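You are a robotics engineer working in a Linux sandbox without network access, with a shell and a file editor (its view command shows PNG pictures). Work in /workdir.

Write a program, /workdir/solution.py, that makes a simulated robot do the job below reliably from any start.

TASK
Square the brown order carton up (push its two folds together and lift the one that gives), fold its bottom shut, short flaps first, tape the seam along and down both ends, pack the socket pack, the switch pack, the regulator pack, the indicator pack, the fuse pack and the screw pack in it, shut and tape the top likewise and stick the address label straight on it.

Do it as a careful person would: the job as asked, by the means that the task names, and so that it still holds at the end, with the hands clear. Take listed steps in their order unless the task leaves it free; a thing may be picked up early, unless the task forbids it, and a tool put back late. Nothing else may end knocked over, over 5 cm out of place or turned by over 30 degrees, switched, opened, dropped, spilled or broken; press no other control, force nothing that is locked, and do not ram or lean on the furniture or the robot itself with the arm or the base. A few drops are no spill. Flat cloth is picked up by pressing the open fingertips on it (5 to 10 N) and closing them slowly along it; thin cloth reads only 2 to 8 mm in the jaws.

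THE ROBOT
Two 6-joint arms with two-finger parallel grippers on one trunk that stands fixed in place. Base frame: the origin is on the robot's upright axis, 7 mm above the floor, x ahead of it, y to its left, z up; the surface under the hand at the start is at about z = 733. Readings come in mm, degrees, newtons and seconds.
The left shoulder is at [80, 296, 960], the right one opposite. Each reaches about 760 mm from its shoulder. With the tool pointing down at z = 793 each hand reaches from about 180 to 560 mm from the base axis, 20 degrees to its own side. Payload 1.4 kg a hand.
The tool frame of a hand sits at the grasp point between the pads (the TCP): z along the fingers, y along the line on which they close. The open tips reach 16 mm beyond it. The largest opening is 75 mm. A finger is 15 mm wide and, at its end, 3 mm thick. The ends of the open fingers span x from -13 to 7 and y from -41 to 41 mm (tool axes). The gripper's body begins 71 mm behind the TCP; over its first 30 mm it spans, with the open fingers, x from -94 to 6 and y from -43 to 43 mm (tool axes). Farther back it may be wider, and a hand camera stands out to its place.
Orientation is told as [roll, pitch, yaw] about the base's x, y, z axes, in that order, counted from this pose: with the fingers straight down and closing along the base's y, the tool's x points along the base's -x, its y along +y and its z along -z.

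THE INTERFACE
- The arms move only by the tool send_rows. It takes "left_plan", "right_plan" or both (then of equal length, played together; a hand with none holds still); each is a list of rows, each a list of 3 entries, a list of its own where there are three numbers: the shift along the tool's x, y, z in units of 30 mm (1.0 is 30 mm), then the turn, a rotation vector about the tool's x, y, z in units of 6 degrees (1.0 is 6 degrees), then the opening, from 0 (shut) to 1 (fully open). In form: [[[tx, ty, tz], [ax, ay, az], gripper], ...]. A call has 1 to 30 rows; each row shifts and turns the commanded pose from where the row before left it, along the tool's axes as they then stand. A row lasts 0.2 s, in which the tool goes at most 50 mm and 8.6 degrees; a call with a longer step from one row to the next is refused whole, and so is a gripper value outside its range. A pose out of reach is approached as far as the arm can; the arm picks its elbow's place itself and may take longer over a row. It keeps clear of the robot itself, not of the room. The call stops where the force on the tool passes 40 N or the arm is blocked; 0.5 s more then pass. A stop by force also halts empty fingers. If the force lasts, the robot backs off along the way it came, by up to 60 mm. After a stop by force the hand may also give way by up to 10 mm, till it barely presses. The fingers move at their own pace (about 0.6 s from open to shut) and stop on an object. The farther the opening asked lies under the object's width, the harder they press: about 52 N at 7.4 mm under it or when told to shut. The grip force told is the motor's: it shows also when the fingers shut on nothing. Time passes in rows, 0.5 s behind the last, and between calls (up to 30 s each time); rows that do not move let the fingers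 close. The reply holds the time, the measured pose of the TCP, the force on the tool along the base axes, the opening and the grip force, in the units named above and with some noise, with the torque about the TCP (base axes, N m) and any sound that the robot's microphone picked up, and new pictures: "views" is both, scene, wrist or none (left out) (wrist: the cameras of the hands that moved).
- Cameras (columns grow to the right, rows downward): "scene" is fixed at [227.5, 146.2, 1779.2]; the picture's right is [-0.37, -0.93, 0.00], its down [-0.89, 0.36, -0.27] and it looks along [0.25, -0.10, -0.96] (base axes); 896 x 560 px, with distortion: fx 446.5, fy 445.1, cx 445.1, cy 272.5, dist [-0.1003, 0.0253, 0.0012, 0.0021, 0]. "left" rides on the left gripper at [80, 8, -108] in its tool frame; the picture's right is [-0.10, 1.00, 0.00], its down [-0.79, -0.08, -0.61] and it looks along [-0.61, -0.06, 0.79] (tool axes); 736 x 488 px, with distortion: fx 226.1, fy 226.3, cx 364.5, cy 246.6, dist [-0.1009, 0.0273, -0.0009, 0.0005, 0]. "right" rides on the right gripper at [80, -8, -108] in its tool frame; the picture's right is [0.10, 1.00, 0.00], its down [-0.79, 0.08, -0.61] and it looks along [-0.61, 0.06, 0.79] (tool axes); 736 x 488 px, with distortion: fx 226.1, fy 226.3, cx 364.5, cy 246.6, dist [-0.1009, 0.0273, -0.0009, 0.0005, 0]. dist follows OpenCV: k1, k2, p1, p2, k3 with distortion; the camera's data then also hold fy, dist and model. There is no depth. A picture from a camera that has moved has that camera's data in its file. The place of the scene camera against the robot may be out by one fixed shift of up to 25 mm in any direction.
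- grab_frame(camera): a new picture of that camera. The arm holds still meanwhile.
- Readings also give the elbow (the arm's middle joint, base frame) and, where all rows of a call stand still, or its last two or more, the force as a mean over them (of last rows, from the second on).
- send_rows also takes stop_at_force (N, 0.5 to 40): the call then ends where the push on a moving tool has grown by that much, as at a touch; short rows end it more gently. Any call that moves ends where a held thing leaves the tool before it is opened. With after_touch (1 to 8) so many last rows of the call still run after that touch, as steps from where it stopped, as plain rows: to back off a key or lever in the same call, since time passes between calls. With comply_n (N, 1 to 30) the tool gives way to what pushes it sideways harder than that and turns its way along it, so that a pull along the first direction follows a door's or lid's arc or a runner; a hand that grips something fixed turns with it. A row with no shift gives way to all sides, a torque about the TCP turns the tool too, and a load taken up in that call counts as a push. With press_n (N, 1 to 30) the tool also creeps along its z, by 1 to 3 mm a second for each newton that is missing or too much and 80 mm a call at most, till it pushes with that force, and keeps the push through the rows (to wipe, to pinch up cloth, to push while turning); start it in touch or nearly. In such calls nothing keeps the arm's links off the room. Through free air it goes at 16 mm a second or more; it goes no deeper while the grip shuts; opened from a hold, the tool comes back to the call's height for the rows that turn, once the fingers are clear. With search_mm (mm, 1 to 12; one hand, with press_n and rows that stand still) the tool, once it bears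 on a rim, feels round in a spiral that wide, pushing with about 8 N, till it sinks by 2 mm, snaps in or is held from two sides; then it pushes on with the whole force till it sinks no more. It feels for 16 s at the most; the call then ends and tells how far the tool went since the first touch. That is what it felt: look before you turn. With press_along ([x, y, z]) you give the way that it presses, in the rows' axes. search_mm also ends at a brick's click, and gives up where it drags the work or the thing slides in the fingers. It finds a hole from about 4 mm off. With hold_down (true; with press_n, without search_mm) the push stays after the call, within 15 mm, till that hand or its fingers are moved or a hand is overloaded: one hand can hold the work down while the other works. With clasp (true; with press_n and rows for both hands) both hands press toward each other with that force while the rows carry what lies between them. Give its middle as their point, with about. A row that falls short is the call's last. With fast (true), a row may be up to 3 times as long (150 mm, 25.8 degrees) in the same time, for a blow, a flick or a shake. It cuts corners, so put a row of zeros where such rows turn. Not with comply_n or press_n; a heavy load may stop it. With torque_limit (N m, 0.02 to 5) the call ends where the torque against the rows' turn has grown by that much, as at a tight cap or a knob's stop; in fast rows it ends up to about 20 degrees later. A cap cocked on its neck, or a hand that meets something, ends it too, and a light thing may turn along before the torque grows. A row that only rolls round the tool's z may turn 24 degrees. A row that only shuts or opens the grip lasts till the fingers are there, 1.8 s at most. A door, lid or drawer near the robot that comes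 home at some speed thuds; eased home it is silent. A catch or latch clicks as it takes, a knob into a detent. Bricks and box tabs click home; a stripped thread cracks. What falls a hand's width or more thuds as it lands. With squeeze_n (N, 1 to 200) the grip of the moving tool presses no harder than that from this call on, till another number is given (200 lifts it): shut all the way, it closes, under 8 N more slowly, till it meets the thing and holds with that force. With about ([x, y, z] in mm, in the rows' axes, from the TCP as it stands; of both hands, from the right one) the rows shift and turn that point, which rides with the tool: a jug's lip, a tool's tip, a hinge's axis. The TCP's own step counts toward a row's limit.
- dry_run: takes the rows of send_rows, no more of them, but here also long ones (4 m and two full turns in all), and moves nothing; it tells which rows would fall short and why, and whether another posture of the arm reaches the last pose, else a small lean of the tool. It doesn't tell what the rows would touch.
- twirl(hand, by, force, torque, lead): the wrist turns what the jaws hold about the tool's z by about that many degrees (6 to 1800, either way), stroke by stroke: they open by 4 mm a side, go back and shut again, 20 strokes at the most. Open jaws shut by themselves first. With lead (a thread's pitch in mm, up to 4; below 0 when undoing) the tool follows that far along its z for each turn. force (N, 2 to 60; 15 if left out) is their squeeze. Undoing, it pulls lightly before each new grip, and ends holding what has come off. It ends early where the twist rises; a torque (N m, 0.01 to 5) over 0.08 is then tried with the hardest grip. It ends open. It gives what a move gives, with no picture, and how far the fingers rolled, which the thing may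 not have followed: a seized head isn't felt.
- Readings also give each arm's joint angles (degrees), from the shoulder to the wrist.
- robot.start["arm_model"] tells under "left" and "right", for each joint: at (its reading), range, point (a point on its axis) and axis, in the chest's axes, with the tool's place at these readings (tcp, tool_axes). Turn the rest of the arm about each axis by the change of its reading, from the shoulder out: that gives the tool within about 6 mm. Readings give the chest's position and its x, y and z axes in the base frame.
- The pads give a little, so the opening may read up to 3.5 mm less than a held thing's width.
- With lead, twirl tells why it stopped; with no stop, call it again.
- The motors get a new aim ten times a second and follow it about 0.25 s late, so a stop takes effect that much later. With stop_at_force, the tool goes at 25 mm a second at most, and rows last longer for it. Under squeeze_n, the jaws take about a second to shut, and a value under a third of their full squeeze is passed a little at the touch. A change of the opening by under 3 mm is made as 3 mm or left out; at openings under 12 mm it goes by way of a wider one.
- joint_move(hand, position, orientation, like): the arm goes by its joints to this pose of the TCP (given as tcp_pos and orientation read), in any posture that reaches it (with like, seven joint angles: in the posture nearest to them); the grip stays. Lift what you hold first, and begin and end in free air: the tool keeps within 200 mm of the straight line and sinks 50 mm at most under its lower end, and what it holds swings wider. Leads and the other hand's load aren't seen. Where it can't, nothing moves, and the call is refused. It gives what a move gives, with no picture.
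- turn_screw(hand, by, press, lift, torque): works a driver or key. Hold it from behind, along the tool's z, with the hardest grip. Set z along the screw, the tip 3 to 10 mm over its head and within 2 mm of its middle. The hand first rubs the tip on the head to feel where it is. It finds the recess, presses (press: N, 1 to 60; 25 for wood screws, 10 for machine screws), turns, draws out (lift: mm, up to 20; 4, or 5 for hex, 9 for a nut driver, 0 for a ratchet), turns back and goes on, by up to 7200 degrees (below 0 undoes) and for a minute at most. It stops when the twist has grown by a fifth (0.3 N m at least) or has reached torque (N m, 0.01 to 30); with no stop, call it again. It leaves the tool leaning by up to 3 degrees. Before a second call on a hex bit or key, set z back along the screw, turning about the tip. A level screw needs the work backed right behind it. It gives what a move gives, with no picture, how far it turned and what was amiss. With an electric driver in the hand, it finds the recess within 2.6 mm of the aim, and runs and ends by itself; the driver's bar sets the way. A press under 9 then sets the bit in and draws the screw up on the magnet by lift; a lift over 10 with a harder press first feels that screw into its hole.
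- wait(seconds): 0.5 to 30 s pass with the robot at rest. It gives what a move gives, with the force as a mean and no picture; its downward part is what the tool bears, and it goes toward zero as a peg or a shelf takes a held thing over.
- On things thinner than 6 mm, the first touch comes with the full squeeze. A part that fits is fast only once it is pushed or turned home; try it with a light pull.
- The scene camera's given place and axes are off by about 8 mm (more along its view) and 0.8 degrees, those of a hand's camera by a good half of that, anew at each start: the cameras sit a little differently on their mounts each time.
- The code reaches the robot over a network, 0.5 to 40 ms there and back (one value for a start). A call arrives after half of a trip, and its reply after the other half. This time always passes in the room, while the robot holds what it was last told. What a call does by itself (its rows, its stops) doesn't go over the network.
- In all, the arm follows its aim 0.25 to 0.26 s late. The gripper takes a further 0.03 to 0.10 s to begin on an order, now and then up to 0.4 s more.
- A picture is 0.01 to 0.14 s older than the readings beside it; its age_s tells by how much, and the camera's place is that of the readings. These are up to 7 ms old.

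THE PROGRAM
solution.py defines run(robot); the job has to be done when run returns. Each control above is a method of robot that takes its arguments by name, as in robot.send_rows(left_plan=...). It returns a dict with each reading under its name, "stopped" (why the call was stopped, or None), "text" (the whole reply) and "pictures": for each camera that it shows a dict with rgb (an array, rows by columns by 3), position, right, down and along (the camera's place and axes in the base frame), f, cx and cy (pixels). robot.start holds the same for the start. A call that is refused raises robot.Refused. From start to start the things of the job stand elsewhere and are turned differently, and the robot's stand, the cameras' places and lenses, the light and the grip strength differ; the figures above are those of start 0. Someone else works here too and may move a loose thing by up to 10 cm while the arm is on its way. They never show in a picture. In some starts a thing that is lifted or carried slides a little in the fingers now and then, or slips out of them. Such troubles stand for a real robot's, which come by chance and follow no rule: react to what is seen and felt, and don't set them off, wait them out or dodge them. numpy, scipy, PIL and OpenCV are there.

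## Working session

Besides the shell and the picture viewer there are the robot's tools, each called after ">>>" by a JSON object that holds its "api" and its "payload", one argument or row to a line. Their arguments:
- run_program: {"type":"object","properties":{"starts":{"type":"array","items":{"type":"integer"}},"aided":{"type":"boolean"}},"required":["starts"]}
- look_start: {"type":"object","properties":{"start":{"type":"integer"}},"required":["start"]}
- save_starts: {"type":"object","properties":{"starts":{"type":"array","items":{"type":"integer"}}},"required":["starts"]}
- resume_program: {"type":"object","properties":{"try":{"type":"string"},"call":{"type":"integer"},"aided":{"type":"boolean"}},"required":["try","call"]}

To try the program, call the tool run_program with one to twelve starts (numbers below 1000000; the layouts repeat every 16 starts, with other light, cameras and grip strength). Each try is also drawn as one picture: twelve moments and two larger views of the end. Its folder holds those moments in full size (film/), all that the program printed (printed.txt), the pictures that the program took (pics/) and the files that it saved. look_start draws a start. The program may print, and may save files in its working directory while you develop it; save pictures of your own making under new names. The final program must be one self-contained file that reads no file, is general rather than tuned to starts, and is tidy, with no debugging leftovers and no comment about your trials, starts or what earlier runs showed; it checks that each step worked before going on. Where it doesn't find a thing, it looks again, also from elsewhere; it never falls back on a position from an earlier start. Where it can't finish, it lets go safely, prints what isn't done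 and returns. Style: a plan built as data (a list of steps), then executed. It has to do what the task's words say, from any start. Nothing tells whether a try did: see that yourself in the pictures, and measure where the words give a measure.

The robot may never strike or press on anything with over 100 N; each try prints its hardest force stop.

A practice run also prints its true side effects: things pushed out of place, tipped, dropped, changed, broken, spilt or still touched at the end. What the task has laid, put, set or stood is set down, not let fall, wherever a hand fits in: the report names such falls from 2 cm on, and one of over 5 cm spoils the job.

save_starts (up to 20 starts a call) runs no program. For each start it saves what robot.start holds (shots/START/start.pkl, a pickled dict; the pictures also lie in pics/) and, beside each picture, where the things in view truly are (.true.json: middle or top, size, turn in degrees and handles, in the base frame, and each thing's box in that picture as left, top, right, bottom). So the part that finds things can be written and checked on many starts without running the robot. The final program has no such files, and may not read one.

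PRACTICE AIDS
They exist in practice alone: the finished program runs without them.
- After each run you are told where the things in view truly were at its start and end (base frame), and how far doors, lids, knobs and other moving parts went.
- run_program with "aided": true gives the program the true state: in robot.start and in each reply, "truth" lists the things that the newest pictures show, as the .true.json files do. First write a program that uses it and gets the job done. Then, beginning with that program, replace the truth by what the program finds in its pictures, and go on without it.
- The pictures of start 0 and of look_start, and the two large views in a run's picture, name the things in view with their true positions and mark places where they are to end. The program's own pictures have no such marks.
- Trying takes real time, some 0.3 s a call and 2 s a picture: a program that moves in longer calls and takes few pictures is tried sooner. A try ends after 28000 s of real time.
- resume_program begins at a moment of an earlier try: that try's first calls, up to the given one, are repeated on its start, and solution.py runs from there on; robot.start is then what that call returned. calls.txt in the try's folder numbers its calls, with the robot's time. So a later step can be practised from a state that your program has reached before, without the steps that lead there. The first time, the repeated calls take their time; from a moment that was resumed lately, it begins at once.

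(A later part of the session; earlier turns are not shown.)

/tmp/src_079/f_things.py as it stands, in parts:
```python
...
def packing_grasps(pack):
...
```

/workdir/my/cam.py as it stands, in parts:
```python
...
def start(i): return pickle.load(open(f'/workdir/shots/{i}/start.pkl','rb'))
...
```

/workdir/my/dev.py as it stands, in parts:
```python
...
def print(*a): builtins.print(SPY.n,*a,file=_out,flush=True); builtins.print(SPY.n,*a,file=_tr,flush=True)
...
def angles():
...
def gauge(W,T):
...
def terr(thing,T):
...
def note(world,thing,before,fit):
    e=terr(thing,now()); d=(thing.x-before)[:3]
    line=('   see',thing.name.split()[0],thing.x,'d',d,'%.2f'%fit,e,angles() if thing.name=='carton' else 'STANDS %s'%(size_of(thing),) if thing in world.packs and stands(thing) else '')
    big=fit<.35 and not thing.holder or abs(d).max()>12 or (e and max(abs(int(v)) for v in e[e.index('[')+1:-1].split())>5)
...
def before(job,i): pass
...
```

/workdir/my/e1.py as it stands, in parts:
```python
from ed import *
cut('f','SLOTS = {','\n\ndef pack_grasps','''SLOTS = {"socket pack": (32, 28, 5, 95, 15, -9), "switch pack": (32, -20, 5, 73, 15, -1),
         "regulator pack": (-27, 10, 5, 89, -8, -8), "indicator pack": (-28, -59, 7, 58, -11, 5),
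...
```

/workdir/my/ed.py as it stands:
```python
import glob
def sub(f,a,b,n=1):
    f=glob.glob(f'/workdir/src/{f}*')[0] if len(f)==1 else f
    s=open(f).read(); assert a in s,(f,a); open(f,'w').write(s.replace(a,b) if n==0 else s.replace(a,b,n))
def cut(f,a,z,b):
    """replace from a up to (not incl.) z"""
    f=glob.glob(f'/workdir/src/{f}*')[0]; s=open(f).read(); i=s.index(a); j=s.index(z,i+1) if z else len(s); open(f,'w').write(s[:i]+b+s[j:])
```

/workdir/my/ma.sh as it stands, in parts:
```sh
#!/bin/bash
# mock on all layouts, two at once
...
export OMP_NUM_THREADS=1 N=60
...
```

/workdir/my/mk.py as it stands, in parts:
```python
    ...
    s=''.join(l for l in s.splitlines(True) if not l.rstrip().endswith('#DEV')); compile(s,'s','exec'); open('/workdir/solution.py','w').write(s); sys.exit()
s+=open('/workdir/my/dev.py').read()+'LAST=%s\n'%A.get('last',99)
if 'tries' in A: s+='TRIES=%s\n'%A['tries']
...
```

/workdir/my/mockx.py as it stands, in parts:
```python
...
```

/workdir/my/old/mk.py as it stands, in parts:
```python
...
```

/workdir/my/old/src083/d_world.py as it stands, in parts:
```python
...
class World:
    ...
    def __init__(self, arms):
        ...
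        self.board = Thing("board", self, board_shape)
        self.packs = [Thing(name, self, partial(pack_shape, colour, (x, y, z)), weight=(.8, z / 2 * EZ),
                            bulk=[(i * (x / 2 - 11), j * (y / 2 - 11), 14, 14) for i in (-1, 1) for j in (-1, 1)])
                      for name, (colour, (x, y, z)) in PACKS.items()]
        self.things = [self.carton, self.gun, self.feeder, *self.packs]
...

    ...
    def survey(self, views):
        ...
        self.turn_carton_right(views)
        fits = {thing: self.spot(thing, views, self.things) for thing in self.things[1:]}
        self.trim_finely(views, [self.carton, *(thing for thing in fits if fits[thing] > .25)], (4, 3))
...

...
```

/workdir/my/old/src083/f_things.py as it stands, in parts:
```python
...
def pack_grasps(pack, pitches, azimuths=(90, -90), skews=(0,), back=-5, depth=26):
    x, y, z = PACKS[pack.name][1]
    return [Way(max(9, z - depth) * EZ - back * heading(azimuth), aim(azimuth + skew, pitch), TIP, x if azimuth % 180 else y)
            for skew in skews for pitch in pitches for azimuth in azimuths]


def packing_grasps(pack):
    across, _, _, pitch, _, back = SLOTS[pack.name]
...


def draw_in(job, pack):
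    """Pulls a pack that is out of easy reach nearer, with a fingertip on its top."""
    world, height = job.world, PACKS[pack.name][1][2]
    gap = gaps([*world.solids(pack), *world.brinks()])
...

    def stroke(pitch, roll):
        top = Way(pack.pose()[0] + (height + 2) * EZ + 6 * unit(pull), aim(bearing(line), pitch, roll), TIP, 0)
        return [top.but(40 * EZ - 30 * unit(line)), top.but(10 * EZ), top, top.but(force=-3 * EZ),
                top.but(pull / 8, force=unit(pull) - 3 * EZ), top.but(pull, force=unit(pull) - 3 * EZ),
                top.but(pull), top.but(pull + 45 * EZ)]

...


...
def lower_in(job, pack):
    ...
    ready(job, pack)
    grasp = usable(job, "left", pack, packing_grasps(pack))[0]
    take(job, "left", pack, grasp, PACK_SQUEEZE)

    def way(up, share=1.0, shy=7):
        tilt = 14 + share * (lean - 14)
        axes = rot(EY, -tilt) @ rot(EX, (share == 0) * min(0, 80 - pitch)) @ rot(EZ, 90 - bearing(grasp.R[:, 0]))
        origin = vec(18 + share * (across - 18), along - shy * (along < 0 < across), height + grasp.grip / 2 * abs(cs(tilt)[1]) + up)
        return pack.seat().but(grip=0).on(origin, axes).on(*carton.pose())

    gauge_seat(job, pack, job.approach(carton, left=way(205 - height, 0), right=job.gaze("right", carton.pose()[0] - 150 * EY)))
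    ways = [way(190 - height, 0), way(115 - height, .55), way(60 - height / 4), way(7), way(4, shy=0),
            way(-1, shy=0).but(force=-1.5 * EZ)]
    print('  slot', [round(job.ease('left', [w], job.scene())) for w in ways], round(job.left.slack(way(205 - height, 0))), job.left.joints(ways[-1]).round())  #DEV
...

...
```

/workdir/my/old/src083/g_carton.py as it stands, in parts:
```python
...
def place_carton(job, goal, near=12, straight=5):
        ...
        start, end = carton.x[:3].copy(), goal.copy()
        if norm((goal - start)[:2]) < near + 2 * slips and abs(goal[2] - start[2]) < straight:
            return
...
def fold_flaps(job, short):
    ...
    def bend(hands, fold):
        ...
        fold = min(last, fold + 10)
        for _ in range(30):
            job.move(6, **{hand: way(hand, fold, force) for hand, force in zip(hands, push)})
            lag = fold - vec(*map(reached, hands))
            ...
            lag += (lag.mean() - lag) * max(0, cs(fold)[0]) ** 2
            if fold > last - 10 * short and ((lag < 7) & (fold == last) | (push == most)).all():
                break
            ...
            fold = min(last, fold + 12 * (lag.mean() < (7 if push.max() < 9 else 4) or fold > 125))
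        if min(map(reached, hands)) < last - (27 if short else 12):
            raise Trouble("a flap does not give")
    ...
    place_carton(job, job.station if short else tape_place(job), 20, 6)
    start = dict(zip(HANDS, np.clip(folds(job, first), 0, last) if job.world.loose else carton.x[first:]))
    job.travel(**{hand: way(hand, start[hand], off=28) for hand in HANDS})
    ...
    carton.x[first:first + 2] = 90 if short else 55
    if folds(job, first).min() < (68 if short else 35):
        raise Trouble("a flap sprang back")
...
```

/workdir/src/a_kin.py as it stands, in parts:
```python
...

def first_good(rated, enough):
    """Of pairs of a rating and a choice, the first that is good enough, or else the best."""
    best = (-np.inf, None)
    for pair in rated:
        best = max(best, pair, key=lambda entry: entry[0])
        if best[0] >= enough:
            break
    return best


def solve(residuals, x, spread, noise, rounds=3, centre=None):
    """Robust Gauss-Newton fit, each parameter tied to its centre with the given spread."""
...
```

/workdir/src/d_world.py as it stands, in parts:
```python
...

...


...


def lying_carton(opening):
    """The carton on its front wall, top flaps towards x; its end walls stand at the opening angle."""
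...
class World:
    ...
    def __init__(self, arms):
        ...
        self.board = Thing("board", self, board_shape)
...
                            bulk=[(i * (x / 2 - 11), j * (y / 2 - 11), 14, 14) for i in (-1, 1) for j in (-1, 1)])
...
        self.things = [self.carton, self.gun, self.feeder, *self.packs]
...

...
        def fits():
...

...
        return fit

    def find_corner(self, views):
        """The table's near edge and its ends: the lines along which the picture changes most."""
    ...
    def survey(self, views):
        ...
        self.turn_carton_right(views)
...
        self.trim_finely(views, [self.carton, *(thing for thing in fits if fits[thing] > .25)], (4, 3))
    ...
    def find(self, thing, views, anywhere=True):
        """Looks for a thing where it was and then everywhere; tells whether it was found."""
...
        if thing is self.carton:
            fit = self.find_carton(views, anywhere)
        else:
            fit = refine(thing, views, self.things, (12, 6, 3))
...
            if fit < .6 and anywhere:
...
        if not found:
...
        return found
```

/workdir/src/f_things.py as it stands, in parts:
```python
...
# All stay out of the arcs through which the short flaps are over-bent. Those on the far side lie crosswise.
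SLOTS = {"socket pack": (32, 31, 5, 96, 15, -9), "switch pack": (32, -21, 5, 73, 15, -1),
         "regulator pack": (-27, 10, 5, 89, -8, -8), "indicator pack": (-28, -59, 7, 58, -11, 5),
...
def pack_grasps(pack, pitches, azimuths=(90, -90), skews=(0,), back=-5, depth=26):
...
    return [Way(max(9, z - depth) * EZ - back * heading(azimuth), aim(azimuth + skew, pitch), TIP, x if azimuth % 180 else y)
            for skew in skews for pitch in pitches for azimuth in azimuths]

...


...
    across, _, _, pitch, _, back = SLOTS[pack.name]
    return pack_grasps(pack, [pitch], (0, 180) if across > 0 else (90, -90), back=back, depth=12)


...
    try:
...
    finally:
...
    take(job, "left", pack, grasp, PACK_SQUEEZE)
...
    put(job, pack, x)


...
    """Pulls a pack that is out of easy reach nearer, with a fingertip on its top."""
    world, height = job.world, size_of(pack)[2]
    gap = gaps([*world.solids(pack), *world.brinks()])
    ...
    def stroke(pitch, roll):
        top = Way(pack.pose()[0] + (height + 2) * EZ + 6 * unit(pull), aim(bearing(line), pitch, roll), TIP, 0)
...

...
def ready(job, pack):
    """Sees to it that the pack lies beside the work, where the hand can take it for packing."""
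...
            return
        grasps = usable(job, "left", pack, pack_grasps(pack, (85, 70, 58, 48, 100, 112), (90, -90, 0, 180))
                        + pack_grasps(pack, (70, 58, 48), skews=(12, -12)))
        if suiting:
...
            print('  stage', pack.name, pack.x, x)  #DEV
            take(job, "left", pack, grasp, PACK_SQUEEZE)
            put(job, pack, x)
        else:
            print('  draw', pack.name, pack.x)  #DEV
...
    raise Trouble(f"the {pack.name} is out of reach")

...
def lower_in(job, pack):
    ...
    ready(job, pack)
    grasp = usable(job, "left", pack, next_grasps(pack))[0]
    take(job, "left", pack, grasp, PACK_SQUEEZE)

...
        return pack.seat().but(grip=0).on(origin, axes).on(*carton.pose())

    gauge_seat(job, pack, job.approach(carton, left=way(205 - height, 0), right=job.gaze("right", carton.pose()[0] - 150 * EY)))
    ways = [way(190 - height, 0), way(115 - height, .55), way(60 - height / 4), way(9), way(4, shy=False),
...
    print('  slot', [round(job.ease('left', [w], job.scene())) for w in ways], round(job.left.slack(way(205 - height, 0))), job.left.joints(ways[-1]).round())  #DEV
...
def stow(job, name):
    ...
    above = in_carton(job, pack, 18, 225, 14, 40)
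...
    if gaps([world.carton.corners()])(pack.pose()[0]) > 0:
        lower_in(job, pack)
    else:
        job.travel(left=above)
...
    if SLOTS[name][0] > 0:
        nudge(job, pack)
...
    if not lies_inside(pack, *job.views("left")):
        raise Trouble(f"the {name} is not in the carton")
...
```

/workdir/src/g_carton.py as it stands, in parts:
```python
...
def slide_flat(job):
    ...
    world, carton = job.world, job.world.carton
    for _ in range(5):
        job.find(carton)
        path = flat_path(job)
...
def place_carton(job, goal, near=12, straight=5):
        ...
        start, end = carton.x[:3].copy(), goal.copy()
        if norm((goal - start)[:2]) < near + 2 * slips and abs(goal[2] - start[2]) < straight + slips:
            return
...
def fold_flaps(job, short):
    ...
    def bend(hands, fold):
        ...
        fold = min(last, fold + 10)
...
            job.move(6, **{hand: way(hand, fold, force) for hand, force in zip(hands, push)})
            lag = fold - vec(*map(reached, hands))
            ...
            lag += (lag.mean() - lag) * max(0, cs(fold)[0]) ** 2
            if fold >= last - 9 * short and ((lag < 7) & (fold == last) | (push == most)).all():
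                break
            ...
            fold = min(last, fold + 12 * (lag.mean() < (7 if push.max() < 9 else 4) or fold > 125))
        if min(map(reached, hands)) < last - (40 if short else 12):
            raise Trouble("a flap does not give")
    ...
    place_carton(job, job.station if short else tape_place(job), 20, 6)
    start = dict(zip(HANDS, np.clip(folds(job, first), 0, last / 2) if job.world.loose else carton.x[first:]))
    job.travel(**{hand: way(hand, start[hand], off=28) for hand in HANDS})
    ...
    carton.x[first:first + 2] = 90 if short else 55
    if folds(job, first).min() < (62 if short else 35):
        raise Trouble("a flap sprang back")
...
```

```bash
cd /workdir/runs && awk '$2=="=="{s=$3} s==4' 083_start46/trace.txt | grep -v "see tape\|see label" | cut -c1-130 | head -60; cat ../my/mock.py
```

```text
74 == 4 bring the packs within reach t183 real 359
74   stage fuse pack [601 384 62] [419 659 -45]
76    see fuse [603 386 62] d [2 2 0] 0.70 err [2 2 1] 
79    took fuse pack miss [-2 2 -2] width 59.1 held err [1 -2 -2]
81    down [-0 1 1] held err [1 2 -4]
84   stage regulator pack [628 292 25] [568 300 0]
86    see regulator [632 292 24] d [3 -0 -1] 0.66 err [4 1 -1] 
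89    took regulator pack miss [3 2 4] width 59.1 held err [5 -1 4]
91    down [-0 2 2] held err [6 2 2]
94   draw screw pack [748 439 50]
96    see screw [752 442 50] d [3 3 0] 0.58 err [3 3 1] 
100    see screw [748 438 50] d [104 18 1] 0.49 err [4 -1 0] 
100   draw screw pack [748 438 50]
102    see screw [747 441 50] d [-1 3 -0] 0.59 err [2 2 -0] 
106    see screw [747 438 50] d [108 19 0] 0.50 err [4 0 0] 
106   draw screw pack [747 438 50]
108    see screw [746 441 50] d [-1 3 -0] 0.58 err [3 3 -0] 
112    see screw [742 438 51] d [105 18 1] 0.50 err [4 -1 1] 
112   draw screw pack [742 438 51]
114    see screw [741 441 51] d [-2 3 -0] 0.59 err [2 2 1] 
118    see screw [636 420 51] d [3 1 -0] 0.55 err [2 -0 -0] 
118   stage screw pack [636 420 51] [557 406 12]
120    see screw [632 424 49] d [-4 4 -1] 0.27 err [-1 4 -2] 
122    see screw [634 419 51] d [-2 -1 0] 0.76 err [1 -1 0] 
127    took screw pack miss [3 -0 3] width 39.5 held err [3 -0 3]
129    down [1 -0 2] held err [2 -1 2]
132 bring the packs within reach: the screw pack is out of reach
145    see carton [437 85 -2 2] d [-0 0 -0] 0.71 err [-0 -1 0] 
145    see socket [521 479 -68] d [-4 2 1] 0.80 err [-1 1 1] 
145    see switch [443 446 21] d [-2 -1 0] 0.82 err [-1 0 0] 
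145    see regulator [522 282 19] d [-46 -20 19] 0.76 err [1 1 -2] 
145    see indicator [431 572 5] d [-0 1 -1] 0.73 err [-0 0 -2] 
145    see fuse [417 658 -43] d [-3 -2 2] 0.76 err [0 -0 2] 
145    see screw [554 406 24] d [-4 1 12] 0.84 err [-1 1 0] 
145   stage regulator pack [522 282 19] [568 300 0]
147    see regulator [523 283 21] d [0 1 2] 0.73 err [1 2 0] 
150    took regulator pack miss [-1 0 -1] width 49.0 held err [-1 0 -1]
152    down [0 1 1] held err [1 3 -1]
"""Flow mock: beliefs are true, arms follow their goals."""
import sys,os,pickle,resource,time
src=open('/workdir/solution.py').read()
for L in [int(a) for a in sys.argv[1:]]:
    os.makedirs(f'/tmp/mock{L}',exist_ok=True); os.chdir(f'/tmp/mock{L}')
    exec(compile(src,'/workdir/solution.py','exec')); STATES=[]; TRIES=1; VERBOSE=os.environ.get('V')
    def to_rpy(R): M=R@DOWN; return [bearing((M[2,2],M[2,1])),-math.degrees(math.asin(np.clip(M[2,0],-1,1))),bearing(M[:,0])]
    class Mock:
        class Refused(Exception): pass
        def __init__(s): s.start=pickle.load(open(f'/workdir/shots/{L}/start.pkl','rb')); s.r=dict(s.start,stopped=None,text='',pictures={}); s.r.pop('truth',0); s.start=dict(s.r)
        def send_rows(s,**k):
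            for h,a in SPY.job.arm.items():
                for t,r,g in k.get(h+'_plan',[]):
                    assert np.linalg.norm(t)*30<=50 and np.linalg.norm(r)*6<=8.6; s.r[h+'_grip_width']=g*75
                if h+'_plan' in k:
                    q=a.q_goal+(ik(h,*a.sent)-a.q_goal)*FLEX/(1+FLEX); p,R=fk(h,q)
                    if h=='right' and norm(a.goal.force)>14: p=p+10*unit(a.goal.force)
                    s.r[h+'_tcp_pos'],s.r[h+'_orientation']=p.tolist(),to_rpy(R); n=len(k[h+'_plan'])
            return s.wait(.2*n+.5)
        def wait(s,seconds): s.r['time']+=seconds; SPY.job.heard='rip,'*18+'snap'; return dict(s.r)
        def joint_move(s,**k): return s.wait(1)
    def _survey(W,views):
        W.level,X,tr,W.board.x,W.corner=pickle.load(open(f'/tmp/cal{L}.pkl','rb'))
        for t,x in zip(W.things,X): t.x=x
        for a,x in zip(W.arms.values(),tr): a.trim=x
    World.survey=_survey; World.find=lambda *a,**k:True; World.balance=lambda s,v:v; holds=lambda *a:True; refine=lambda *a,**k:1; note=lambda *a:0; cover=lambda *a,**k:0; lies_inside=lambda *a:True; label_pose=lambda *a:NOTHING
    Job.shoot=lambda s,*h:(s.pictures(h),list(h))[1]
    if os.path.exists('/workdir/my/mockx.py'): exec(open('/workdir/my/mockx.py').read())
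    def _play(job,paths,old=Rig.play,**k):
        if SPY.step:
            W=job.world; S={'body':Scene([BODY]),'wall':Scene(W.solids()[:1]),'table':Scene([W.tabletop(0,900,-1700,0,-60,0)]),**{t.name:Scene([s for _,s in t.parts()]) for t in W.things+[W.board] if not t.holder and not(t is W.carton and make_plan()[SPY.step][1] in(fold_flaps,square_up,bring_carton,roll_over))}}; worst={}
            for i in range(max(map(len,paths.values()))):
                B={h:a.balls(paths[h][min(i,len(paths[h])-1)] if h in paths else a.goal) for h,a in job.arm.items()}
                v={'hands':apart(*B.values())-10}
                for h in paths:
                    w=paths[h][min(i,len(paths[h])-1)]; q=job.arm[h].joints(w); v[h[0]+'-guard']=job.arm[h].leeway(q+job.arm[h].strain(q,w),w.grip)
                    for n,sc in S.items():
                        if sc.room(B[h][4:ARM_BALLS])<2: j=min(range(4,ARM_BALLS),key=lambda j:sc.room(B[h][j:j+1])); v[f'{h[0]}{j}-{n}']=sc.room(B[h][j:j+1])
                for n,x in v.items(): worst[n]=min(worst.get(n,99),x)
            bad={n:round(x) for n,x in worst.items() if x<2 and n not in('r6-tape gun','r7-tape gun','l4-carton')}
            seen=job.__dict__.setdefault('bad',{}); bad={n:x for n,x in bad.items() if x<seen.get((SPY.step,n),9)-2}; seen.update({(SPY.step,n):x for n,x in bad.items()})
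            if bad: print('  !near',*['%s %d'%k for k in sorted(bad.items(),key=lambda k:k[1])[:3]])
        return old(job,paths,**k)
    Rig.play=_play
    try: run(Mock())
    finally:
        step=''; builtins.print('--- layout',L); shown=0
        for l in open('out.txt'):
            l=l.rstrip().split(' ',1)[1]
            if l.startswith('=='): step=l.split()[1]
            if (os.environ.get('V') or not l.startswith(('== ','   ','  stage')) or step=='end') and shown<int(os.environ.get('N',30)): builtins.print(step,l[:170]); shown+=1
```

```bash
cd /workdir/my && rm -rf old/src083 && cp -r ../src old/src083 && cat > e2.py <<'E'
from ed import *
# faces of packs
sub('d','''def lying_carton(opening):''','''def pack_builds(name):
    """A pack's shapes: lying on its broad face, and standing on either narrow one."""
    colour, (x, y, z) = PACKS[name]
    return [partial(pack_shape, colour, size) for size in ((x, y, z), (z, y, x), (z, x, y))]


def size_of(pack):
    return pack.build.args[1]


def lying_carton(opening):''')
sub('d','''        self.packs = [Thing(name, self, partial(pack_shape, colour, (x, y, z)), weight=(.8, z / 2 * EZ),''',
'''        self.packs = [Thing(name, self, pack_builds(name)[0], weight=(.8, z / 2 * EZ),''')
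sub('d','''for name, (colour, (x, y, z)) in PACKS.items()]''','''for name, (_, (x, y, z)) in PACKS.items()]''')
sub('d','''    def find_corner(self, views):''','''    def seek(self, thing, views):
        """The same, on each of the faces that the thing may lie on."""
        def fits():
            for k, thing.build in enumerate(pack_builds(thing.name) if thing in self.packs and len(views) > 2 else [thing.build]):
                yield self.spot(thing, views, self.things) - .1 * bool(k), (thing.x.copy(), thing.build)

        fit, (thing.x, thing.build) = first_good(fits(), .6)
        return fit

    def find_corner(self, views):''')
sub('d','''fits = {thing: self.spot(thing, views, self.things) for thing in self.things[1:]}''','''fits = {thing: self.seek(thing, views) for thing in self.things[1:]}''')
cut('d','''        before = thing.x.copy()
        if thing is self.carton:''',None,'''        before = thing.x.copy(), thing.build
        if thing is self.carton:
            fit = self.find_carton(views, anywhere)
        else:
            fit = refine(thing, views, self.things, (12, 6, 3))
            near = fit, (thing.x.copy(), thing.build)
            if fit < .6 and anywhere:
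                fit, (thing.x, thing.build) = first_good([near, (self.seek(thing, views) - .1, (thing.x, thing.build))], .6)
        note(self, thing, before[0], fit)  #DEV
        found = fit >= .3 and (anywhere or abs(thing.x - before[0])[:3].max() < 12)
        if not found:
            thing.x, thing.build = before
        return found
''')
FG='''def first_good(rated, enough):
    """Of pairs of a rating and a choice, the first that is good enough, or else the best."""
    best = (-np.inf, None)
    for pair in rated:
        best = max(best, pair, key=lambda entry: entry[0])
        if best[0] >= enough:
            break
    return best


'''
sub('e',FG,'')
sub('a','''def solve(residuals''',FG+'''def solve(residuals''')
sub('f','''    x, y, z = PACKS[pack.name][1]
    return [Way(max(9''','''    x, y, z = size_of(pack)
    return [Way(max(9''')
cut('f','def packing_grasps(pack):','def draw_in','''def stands(pack):
    return size_of(pack) != PACKS[pack.name][1]


def next_grasps(pack):
    """The grasps for packing a pack or, if it stands on a narrow face, for laying it down."""
    if stands(pack):
        return pack_grasps(pack, [40], (0, 180), back=-3, depth=size_of(pack)[2] / 2)
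    across, _, _, pitch, _, back = SLOTS[pack.name]
    return pack_grasps(pack, [pitch], (0, 180) if across > 0 else (90, -90), back=back, depth=12)


def lay_down(job, pack, grasp):
    """Gives a standing pack a quarter turn about the line on which the jaws close."""
    standing, pack.build = pack.build, pack_builds(pack.name)[0]
    _, length, height = size_of(pack)
    try:
        turned, x = berth(job, "left", pack, pack_grasps(pack, [130], [0 if grasp.grip == length else 90], back=0,
                                                         depth=height / 2 + 3), next_grasps(pack), (-90, 90, 0, 180), 28)
    finally:
        pack.build = standing
    take(job, "left", pack, grasp, PACK_SQUEEZE)
    pack.build, pack.grasp = pack_builds(pack.name)[0], turned
    reseat(pack)
    put(job, pack, x)


''')
sub('f','def draw_in(job, pack):','def draw_in(job, pack, push):')
sub('f','job.world, PACKS[pack.name][1][2]','job.world, size_of(pack)[2]')
sub('f','''        return [top.but(40 * EZ - 30 * unit(line)), top.but(10 * EZ), top, top.but(force=-3 * EZ),
                top.but(pull / 8, force=unit(pull) - 3 * EZ), top.but(pull, force=unit(pull) - 3 * EZ),
                top.but(pull), top.but(pull + 45 * EZ)]''','''        drag = push * (unit(pull) / 3 - EZ)
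        return [top.but(40 * EZ - 30 * unit(line)), top.but(10 * EZ), top, top.but(force=-push * EZ),
                top.but(pull / 8, force=drag), top.but(pull, force=drag), top.but(pull), top.but(pull + 45 * EZ)]''')
cut('f','''    for _ in range(5):
        if not in_the_way(job, pack)''','''    raise Trouble(f"the {pack.name} is out of reach")''','''    for tries in range(7):
        suiting = [] if in_the_way(job, pack) else usable(job, "left", pack, next_grasps(pack))
        if suiting and not stands(pack):
            return
        grasps = usable(job, "left", pack, pack_grasps(pack, (85, 70, 58, 48, 100, 112), (90, -90, 0, 180))
                        + pack_grasps(pack, (70, 58, 48), skews=(12, -12)))
        if suiting:
            print('  !lay down', pack.name, pack.x, size_of(pack))  #DEV
            lay_down(job, pack, suiting[0])
        elif grasps:
            grasp, x = berth(job, "left", pack, grasps, next_grasps(pack), (-90, 90, 0, 180), 28)
            print('  stage', pack.name, pack.x, x)  #DEV
            take(job, "left", pack, grasp, PACK_SQUEEZE)
            put(job, pack, x)
        else:
            print('  draw', pack.name, pack.x)  #DEV
            draw_in(job, pack, 3.5 + .7 * tries)
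''')
sub('f','packing_grasps(pack))[0]','next_grasps(pack))[0]')
# switch: swing clear of the socket
sub('f','''    def way(up, share=1.0, shy=7):
        tilt = 14 + share * (lean - 14)
        axes = rot(EY, -tilt) @ rot(EX, (share == 0) * min(0, 80 - pitch)) @ rot(EZ, 90 - bearing(grasp.R[:, 0]))
        origin = vec(18 + share * (across - 18), along - shy * (along < 0 < across), height + grasp.grip / 2 * abs(cs(tilt)[1]) + up)
''','''    def way(up, share=1.0, shy=along < 0 < across):
        tilt, swing = 14 + share * (lean - 14), (share == 0) * min(0, 80 - pitch) - 4 * shy
        axes = rot(EY, -tilt) @ rot(EX, swing) @ rot(EZ, 90 - bearing(grasp.R[:, 0]))
        origin = vec(18 + share * (across - 18), along - 15 * shy, height + grasp.grip / 2 * abs(cs(tilt)[1]) + up)
''')
sub('f','''way(7), way(4, shy=0),
            way(-1, shy=0).but(force=-1.5 * EZ)]''','''way(9), way(4, shy=False),
            way(-1, shy=False).but(force=-1.5 * EZ)]''')
sub('f','"socket pack": (32, 28, 5, 95, 15, -9), "switch pack": (32, -20, 5, 73, 15, -1)','"socket pack": (32, 31, 5, 96, 15, -9), "switch pack": (32, -21, 5, 73, 15, -1)')
cut('f','''    if gaps([world.carton.corners()])(pack.pose()[0]) > 0:''','''    if not lies_inside''','''    out = in_carton(job, pack, 8, 150, 9, 40)
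    if gaps([world.carton.corners()])(pack.pose()[0]) > 0:
        lower_in(job, pack)
    else:
        job.travel(left=above)
        job.move(16, left=out)
    if SLOTS[name][0] > 0:
        nudge(job, pack)
    job.move(16, left=[out, above])
''')
# flaps
sub('g','for _ in range(30):\n            job.move(6,','for _ in range(55):\n            job.move(6,')
sub('g','if fold > last - 10 * short and','if fold >= last - 9 * short and')
sub('g','(27 if short else 12)','(40 if short else 12)')
sub('g','np.clip(folds(job, first), 0, last) if','np.clip(folds(job, first), 0, last / 2) if')
sub('g','(68 if short else 35)','(62 if short else 35)')
sub('g','abs(goal[2] - start[2]) < straight:','abs(goal[2] - start[2]) < straight + slips:')
sub('/workdir/my/dev.py',"""angles() if thing.name=='carton' else '')""","""angles() if thing.name=='carton' else 'STANDS %s'%(size_of(thing),) if thing in world.packs and stands(thing) else '')""")
E
python3 e2.py && cat t4.py && python3 mk.py tries=4 && (timeout 560 bash ma.sh 2>&1 | grep -v "^1[5-9]\|^20" | tail -70 | cut -c1-110)
```

```text
from off import *
import off
for s in map(int,sys.argv[1:]):
    t0=time.time(); A,V,T=load(s); W=World(A); fits,r=W.survey(V); W.gauge=gauge(W,T)
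    print(s,'%ds %.2f'%(time.time()-t0,np.median(abs(r))),W.gauge,max(abs(int(v)) for t in W.things for v in terr(t,T)[5:-1].split()),*[f'{a.trim[:6]}{a.trim[10:13]}' for a in A.values()],flush=True)
    pickle.dump((W.level,[t.x for t in W.things],[a.trim for a in A.values()],W.board.x,W.corner),open(f'/tmp/cal{s}.pkl','wb'))

 0 1 !route right 4 (0, 1) [55, 4] [587 -322 822] 16 !near l17-carton 0 
 1 1 high r 129 16 !near l17-carton 0 27 high r 129 
 2 1 high r 129 16 !near l17-carton 0 27 high r 129 
 3 2 high l 147 16 !near l17-carton 0 
 4 1 high r 129 4 high l 273 16 !near l17-carton 0 27 high r 129 
 5 1 high r 128 6 !limit left [-0 56 68 89 11 -94] [454 153 883] 9 !route right 0 (0, 3, 9, 1) [32, 66] [186 -
 6 1 high r 126 16 !near l17-carton 0 27 high r 126 
 7 1 high r 129 15 !near r6-carton -14 16 !near l17-carton 0 27 high r 129 
 8 1 high r 115 16 !near l17-carton 0 27 high r 115 
 9 1 high r 129 16 !near l17-carton 0 27 high r 129 
 10 1 high r 169 16 !near l17-carton 0 27 high r 169 
 11 1 high r 128 16 !near l17-carton 0 27 high r 128 
 12 1 high r 129 16 !near l17-carton 0 27 high r 129 
 13 1 high r 129 16 !near l17-carton 0 27 high r 129 
 14 1 high r 129 16 !near l17-carton 0 27 high r 129 
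 15 1 high r 129 6 !limit left [-0 56 70 89 15 -98] [454 158 879] 13 !near r18-label feeder 1 14 !near r18-lab
```

```bash
cd /workdir/my && cat > t4.py <<'E'
from off import *
import off
for s in map(int,sys.argv[1:]):
    t0=time.time(); A,V,T=load(s); W=World(A); W.survey(V); W.gauge=gauge(W,T)
    print(s,'%ds'%(time.time()-t0),W.gauge,max(abs(int(v)) for t in W.things for v in terr(t,T)[5:-1].split()),[p.name for p in W.packs if stands(p)],*['%.2f'%refine(t,V,W.things) for t in W.things[1:]],flush=True)
E
cat > x5.py <<'E'

def after(job):
    W=job.world; k0=int(abs(W.gun.x[0]))
    for j in range(3):
        pack=W.packs[(k0+2*j+j//2)%6]; k=1+(k0//6+j)%2
        flat,standing=pack.build,pack_builds(pack.name)[k]; x,y,z=size_of(pack)
        G=pack_grasps(pack,[130],(0,180) if k==1 else (90,-90),back=0,depth=z/2+3)
        try:
            if not usable(job,'left',pack,G):
                g,p=berth(job,'left',pack,usable(job,'left',pack,pack_grasps(pack,(85,70,58),(90,-90,0,180))),G,(-90,90,0,180),28)
                take(job,'left',pack,g,PACK_SQUEEZE); put(job,pack,p)
            g=usable(job,'left',pack,G)[0]
            pack.build=standing; t,p=berth(job,'left',pack,next_grasps(pack)[:1],pack_grasps(pack,(85,70),(90,-90,0,180)),(-75,105,15,195),28); pack.build=flat
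            take(job,'left',pack,g,PACK_SQUEEZE); pack.build,pack.grasp=standing,t; reseat(pack); put(job,pack,p); print('  !stood',pack.name,size_of(pack))
        except Trouble as e: print('  !could not stand',pack.name,e); attempt(job,'lg',let_go)
        pack.build=flat
    def sizes(): print('  !true',*[(p.name[:3],round(np.diff(SPY.T[p.name]['foot_top_z'])[0]),size_of(p)[2]) for p in W.packs])
    attempt(job,'lg',let_go); sizes()
    carry_out(job,('gather',gather_packs,False))
    attempt(job,'lg',let_go); sizes()
E
(OMP_NUM_THREADS=1 timeout 280 python3 t4.py 0 4 8 10 > /tmp/a.txt 2>&1 &  OMP_NUM_THREADS=1 timeout 280 python3 t4.py 11 13 14 15 > /tmp/b.txt 2>&1; wait); cat /tmp/a.txt /tmp/b.txt; python3 mk.py tries=4 last=4 extra=x5.py mock=0,3,7,11 2>&1 | cut -c1-150 | grep -v high
```

```text
0 25s [-3 3 0 -0] 2 [] 0.69 0.83 0.88 0.70 0.82 0.86 0.85 0.87
4 26s [-5 1 -0 5] 1 [] 0.72 0.78 0.79 0.56 0.80 0.80 0.69 0.65
8 24s [-3 -2 0 2] 2 [] 0.69 0.80 0.89 0.81 0.78 0.82 0.82 0.87
10 25s [-2 0 0 2] 2 [] 0.72 0.77 0.86 0.87 0.84 0.82 0.86 0.77
11 29s [-4 0 -0 2] 2 [] 0.72 0.82 0.82 0.47 0.80 0.81 0.72 0.75
13 25s [-3 3 0 1] 2 [] 0.66 0.83 0.85 0.72 0.71 0.63 0.79 0.79
14 24s [-3 1 0 -0] 2 [] 0.68 0.79 0.87 0.69 0.82 0.78 0.80 0.78
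15 25s [-6 -3 -0 3] 5 [] 0.66 0.87 0.86 0.86 0.79 0.81 0.82 0.74
--- layout 0
1   park [580 -300 288]
1   !route right 4 (0, 1) [55, 4] [587 -322 822]
4   !could not stand indicator pack there is no free place for the indicator pack
4   !stood screw pack (30, 40, 55)
4   !stood regulator pack (42, 60, 50)
end == end t303 real 4
Traceback (most recent call last):
  File "/workdir/my/mock.py", line 46, in <module>
    try: run(Mock())
         ~~~^^^^^^^^
  File "/workdir/solution.py", line 2221, in run
    after(job)
    ~~~~~^^^^^
  File "/workdir/solution.py", line 2244, in after
    attempt(job,'lg',let_go); sizes()
                              ~~~~~^^
  File "/workdir/solution.py", line 2243, in sizes
    def sizes(): print('  !true',*[(p.name[:3],round(np.diff(SPY.T[p.name]['foot_top_z'])[0]),size_of(p)[2]) for p in W.packs])
                                                             ~~~~~^^^^^^^^
KeyError: 'socket pack'
```

```bash
cd /workdir/my && sed -i 's/for p in W.packs\])/for p in W.packs if p.name in SPY.T])/' x5.py && cat > x6.py <<'E'

def after(job):
    for pack in job.world.packs:
        for k in (1,2):
            pack.build=pack_builds(pack.name)[k]; pack.x[2]+=37*k
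            try: ready(job,pack)
            except Trouble as e: print('  !fail',size_of(pack),e)
            pack.build=pack_builds(pack.name)[0]
E
python3 mk.py tries=4 last=4 extra=x6.py mock=0,11 2>&1 | cut -c1-150 | grep -v high
```

```text
--- layout 0
1   park [580 -300 288]
1   !route right 4 (0, 1) [55, 4] [587 -322 822]
4   !lay down socket pack [375 505 -20] (44, 62, 50)
4   !lay down socket pack [352 537 203] (44, 50, 62)
4   !lay down switch pack [551 431 -38] (44, 62, 50)
4   !lay down switch pack [377 422 5] (44, 50, 62)
4   !lay down regulator pack [569 408 12] (42, 60, 50)
4   !lay down regulator pack [562 379 9] (42, 50, 60)
4   !lay down indicator pack [580 300 180] (28, 60, 48)
4   !lay down indicator pack [288 614 218] (28, 48, 60)
4   !lay down fuse pack [456 452 58] (32, 60, 48)
4   !fail (32, 60, 48) there is no free place for the fuse pack
4   !lay down fuse pack [568 300 0] (32, 48, 60)
4   !fail (32, 48, 60) there is no free place for the fuse pack
4   !lay down screw pack [569 408 12] (30, 55, 40)
4   !fail (30, 55, 40) there is no free place for the screw pack
4   !lay down screw pack [574 381 9] (30, 40, 55)
4   !fail (30, 40, 55) there is no free place for the screw pack
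end == end t492 real 11
--- layout 11
1   park [400 -282 291]
4   draw regulator pack [669 586 17]
4   draw screw pack [713 487 -84]
4   !lay down socket pack [562 435 15] (44, 62, 50)
4   !lay down socket pack [504 419 -1] (44, 50, 62)
4   !lay down switch pack [378 609 44] (44, 62, 50)
4   !lay down switch pack [343 583 209] (44, 50, 62)
4   !lay down regulator pack [461 592 36] (42, 60, 50)
4   !fail (42, 60, 50) there is no free place for the regulator pack
4   !lay down regulator pack [461 592 110] (42, 50, 60)
4   !fail (42, 50, 60) there is no free place for the regulator pack
4   !lay down indicator pack [363 399 61] (28, 60, 48)
4   !fail (28, 60, 48) there is no free place for the indicator pack
4   !lay down indicator pack [363 399 135] (28, 48, 60)
4   !fail (28, 48, 60) there is no free place for the indicator pack
4   !lay down fuse pack [355 492 33] (32, 60, 48)
4   !fail (32, 60, 48) there is no free place for the fuse pack
4   !lay down fuse pack [355 492 107] (32, 48, 60)
4   !fail (32, 48, 60) there is no free place for the fuse pack
4   !lay down screw pack [366 721 54] (30, 55, 40)
4   !fail (30, 55, 40) there is no free place for the screw pack
4   !lay down screw pack [366 721 54] (30, 40, 55)
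end == end t372 real 9
```

```bash
cd /workdir/my && python3 - <<'E'
from ed import *
sub('f','[40], (0, 180)','[36], (0, 180)')
cut('f','''    try:
        turned, x = berth''','''    finally:''','''    turned = pack_grasps(pack, [126], [0 if grasp.grip == length else 90], back=0, depth=height / 2 + 3)
    try:
        turned, x = berth(job, "left", pack, turned, pack_grasps(pack, [85], (0, 90, 180, -90)), (-90, 90, 0, 180), 28)
''')
sub('/workdir/my/x5.py','[130]','[126]')
E
python3 mk.py tries=4 last=4 extra=x6.py mock=0,11,7,3 2>&1 | cut -c1-150 | grep -v "high\|lay down"; python3 mk.py tries=4 last=4 extra=x5.py mock=0,3,7,11 2>&1 | cut -c1-150 | grep -v high
```

```text
--- layout 0
1   park [580 -300 288]
1   !route right 4 (0, 1) [55, 4] [587 -322 822]
end == end t629 real 10
--- layout 11
1   park [400 -282 291]
4   draw regulator pack [669 586 17]
4   draw screw pack [713 487 -84]
4   !fail (42, 60, 50) there is no free place for the regulator pack
4   !fail (42, 50, 60) there is no free place for the regulator pack
4   !fail (32, 60, 48) there is no free place for the fuse pack
4   !fail (32, 48, 60) there is no free place for the fuse pack
end == end t430 real 9
--- layout 7
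1   park [428 -378 228]
end == end t531 real 10
--- layout 3
1   park [577 -354 270]
end == end t582 real 8
--- layout 0
1   park [580 -300 288]
1   !route right 4 (0, 1) [55, 4] [587 -322 822]
4   !stood indicator pack (28, 60, 48)
4   !stood screw pack (30, 40, 55)
4   !stood regulator pack (42, 60, 50)
4   !true
4   !true
end == end t387 real 4
--- layout 3
1   park [577 -354 270]
4   !stood switch pack (44, 62, 50)
4   !stood indicator pack (28, 48, 60)
4   !stood socket pack (44, 62, 50)
4   !true
4   !true
end == end t350 real 4
--- layout 7
1   park [428 -378 228]
4   !stood switch pack (44, 50, 62)
4   !stood indicator pack (28, 60, 48)
4   !stood socket pack (44, 50, 62)
4   !true
4   !true
end == end t312 real 4
--- layout 11
1   park [400 -282 291]
4   draw regulator pack [669 586 17]
4   draw screw pack [713 487 -84]
4   !stood indicator pack (28, 60, 48)
4   !stood screw pack (30, 40, 55)
4   !stood regulator pack (42, 60, 50)
4   !true
4   !true
end == end t351 real 4
```

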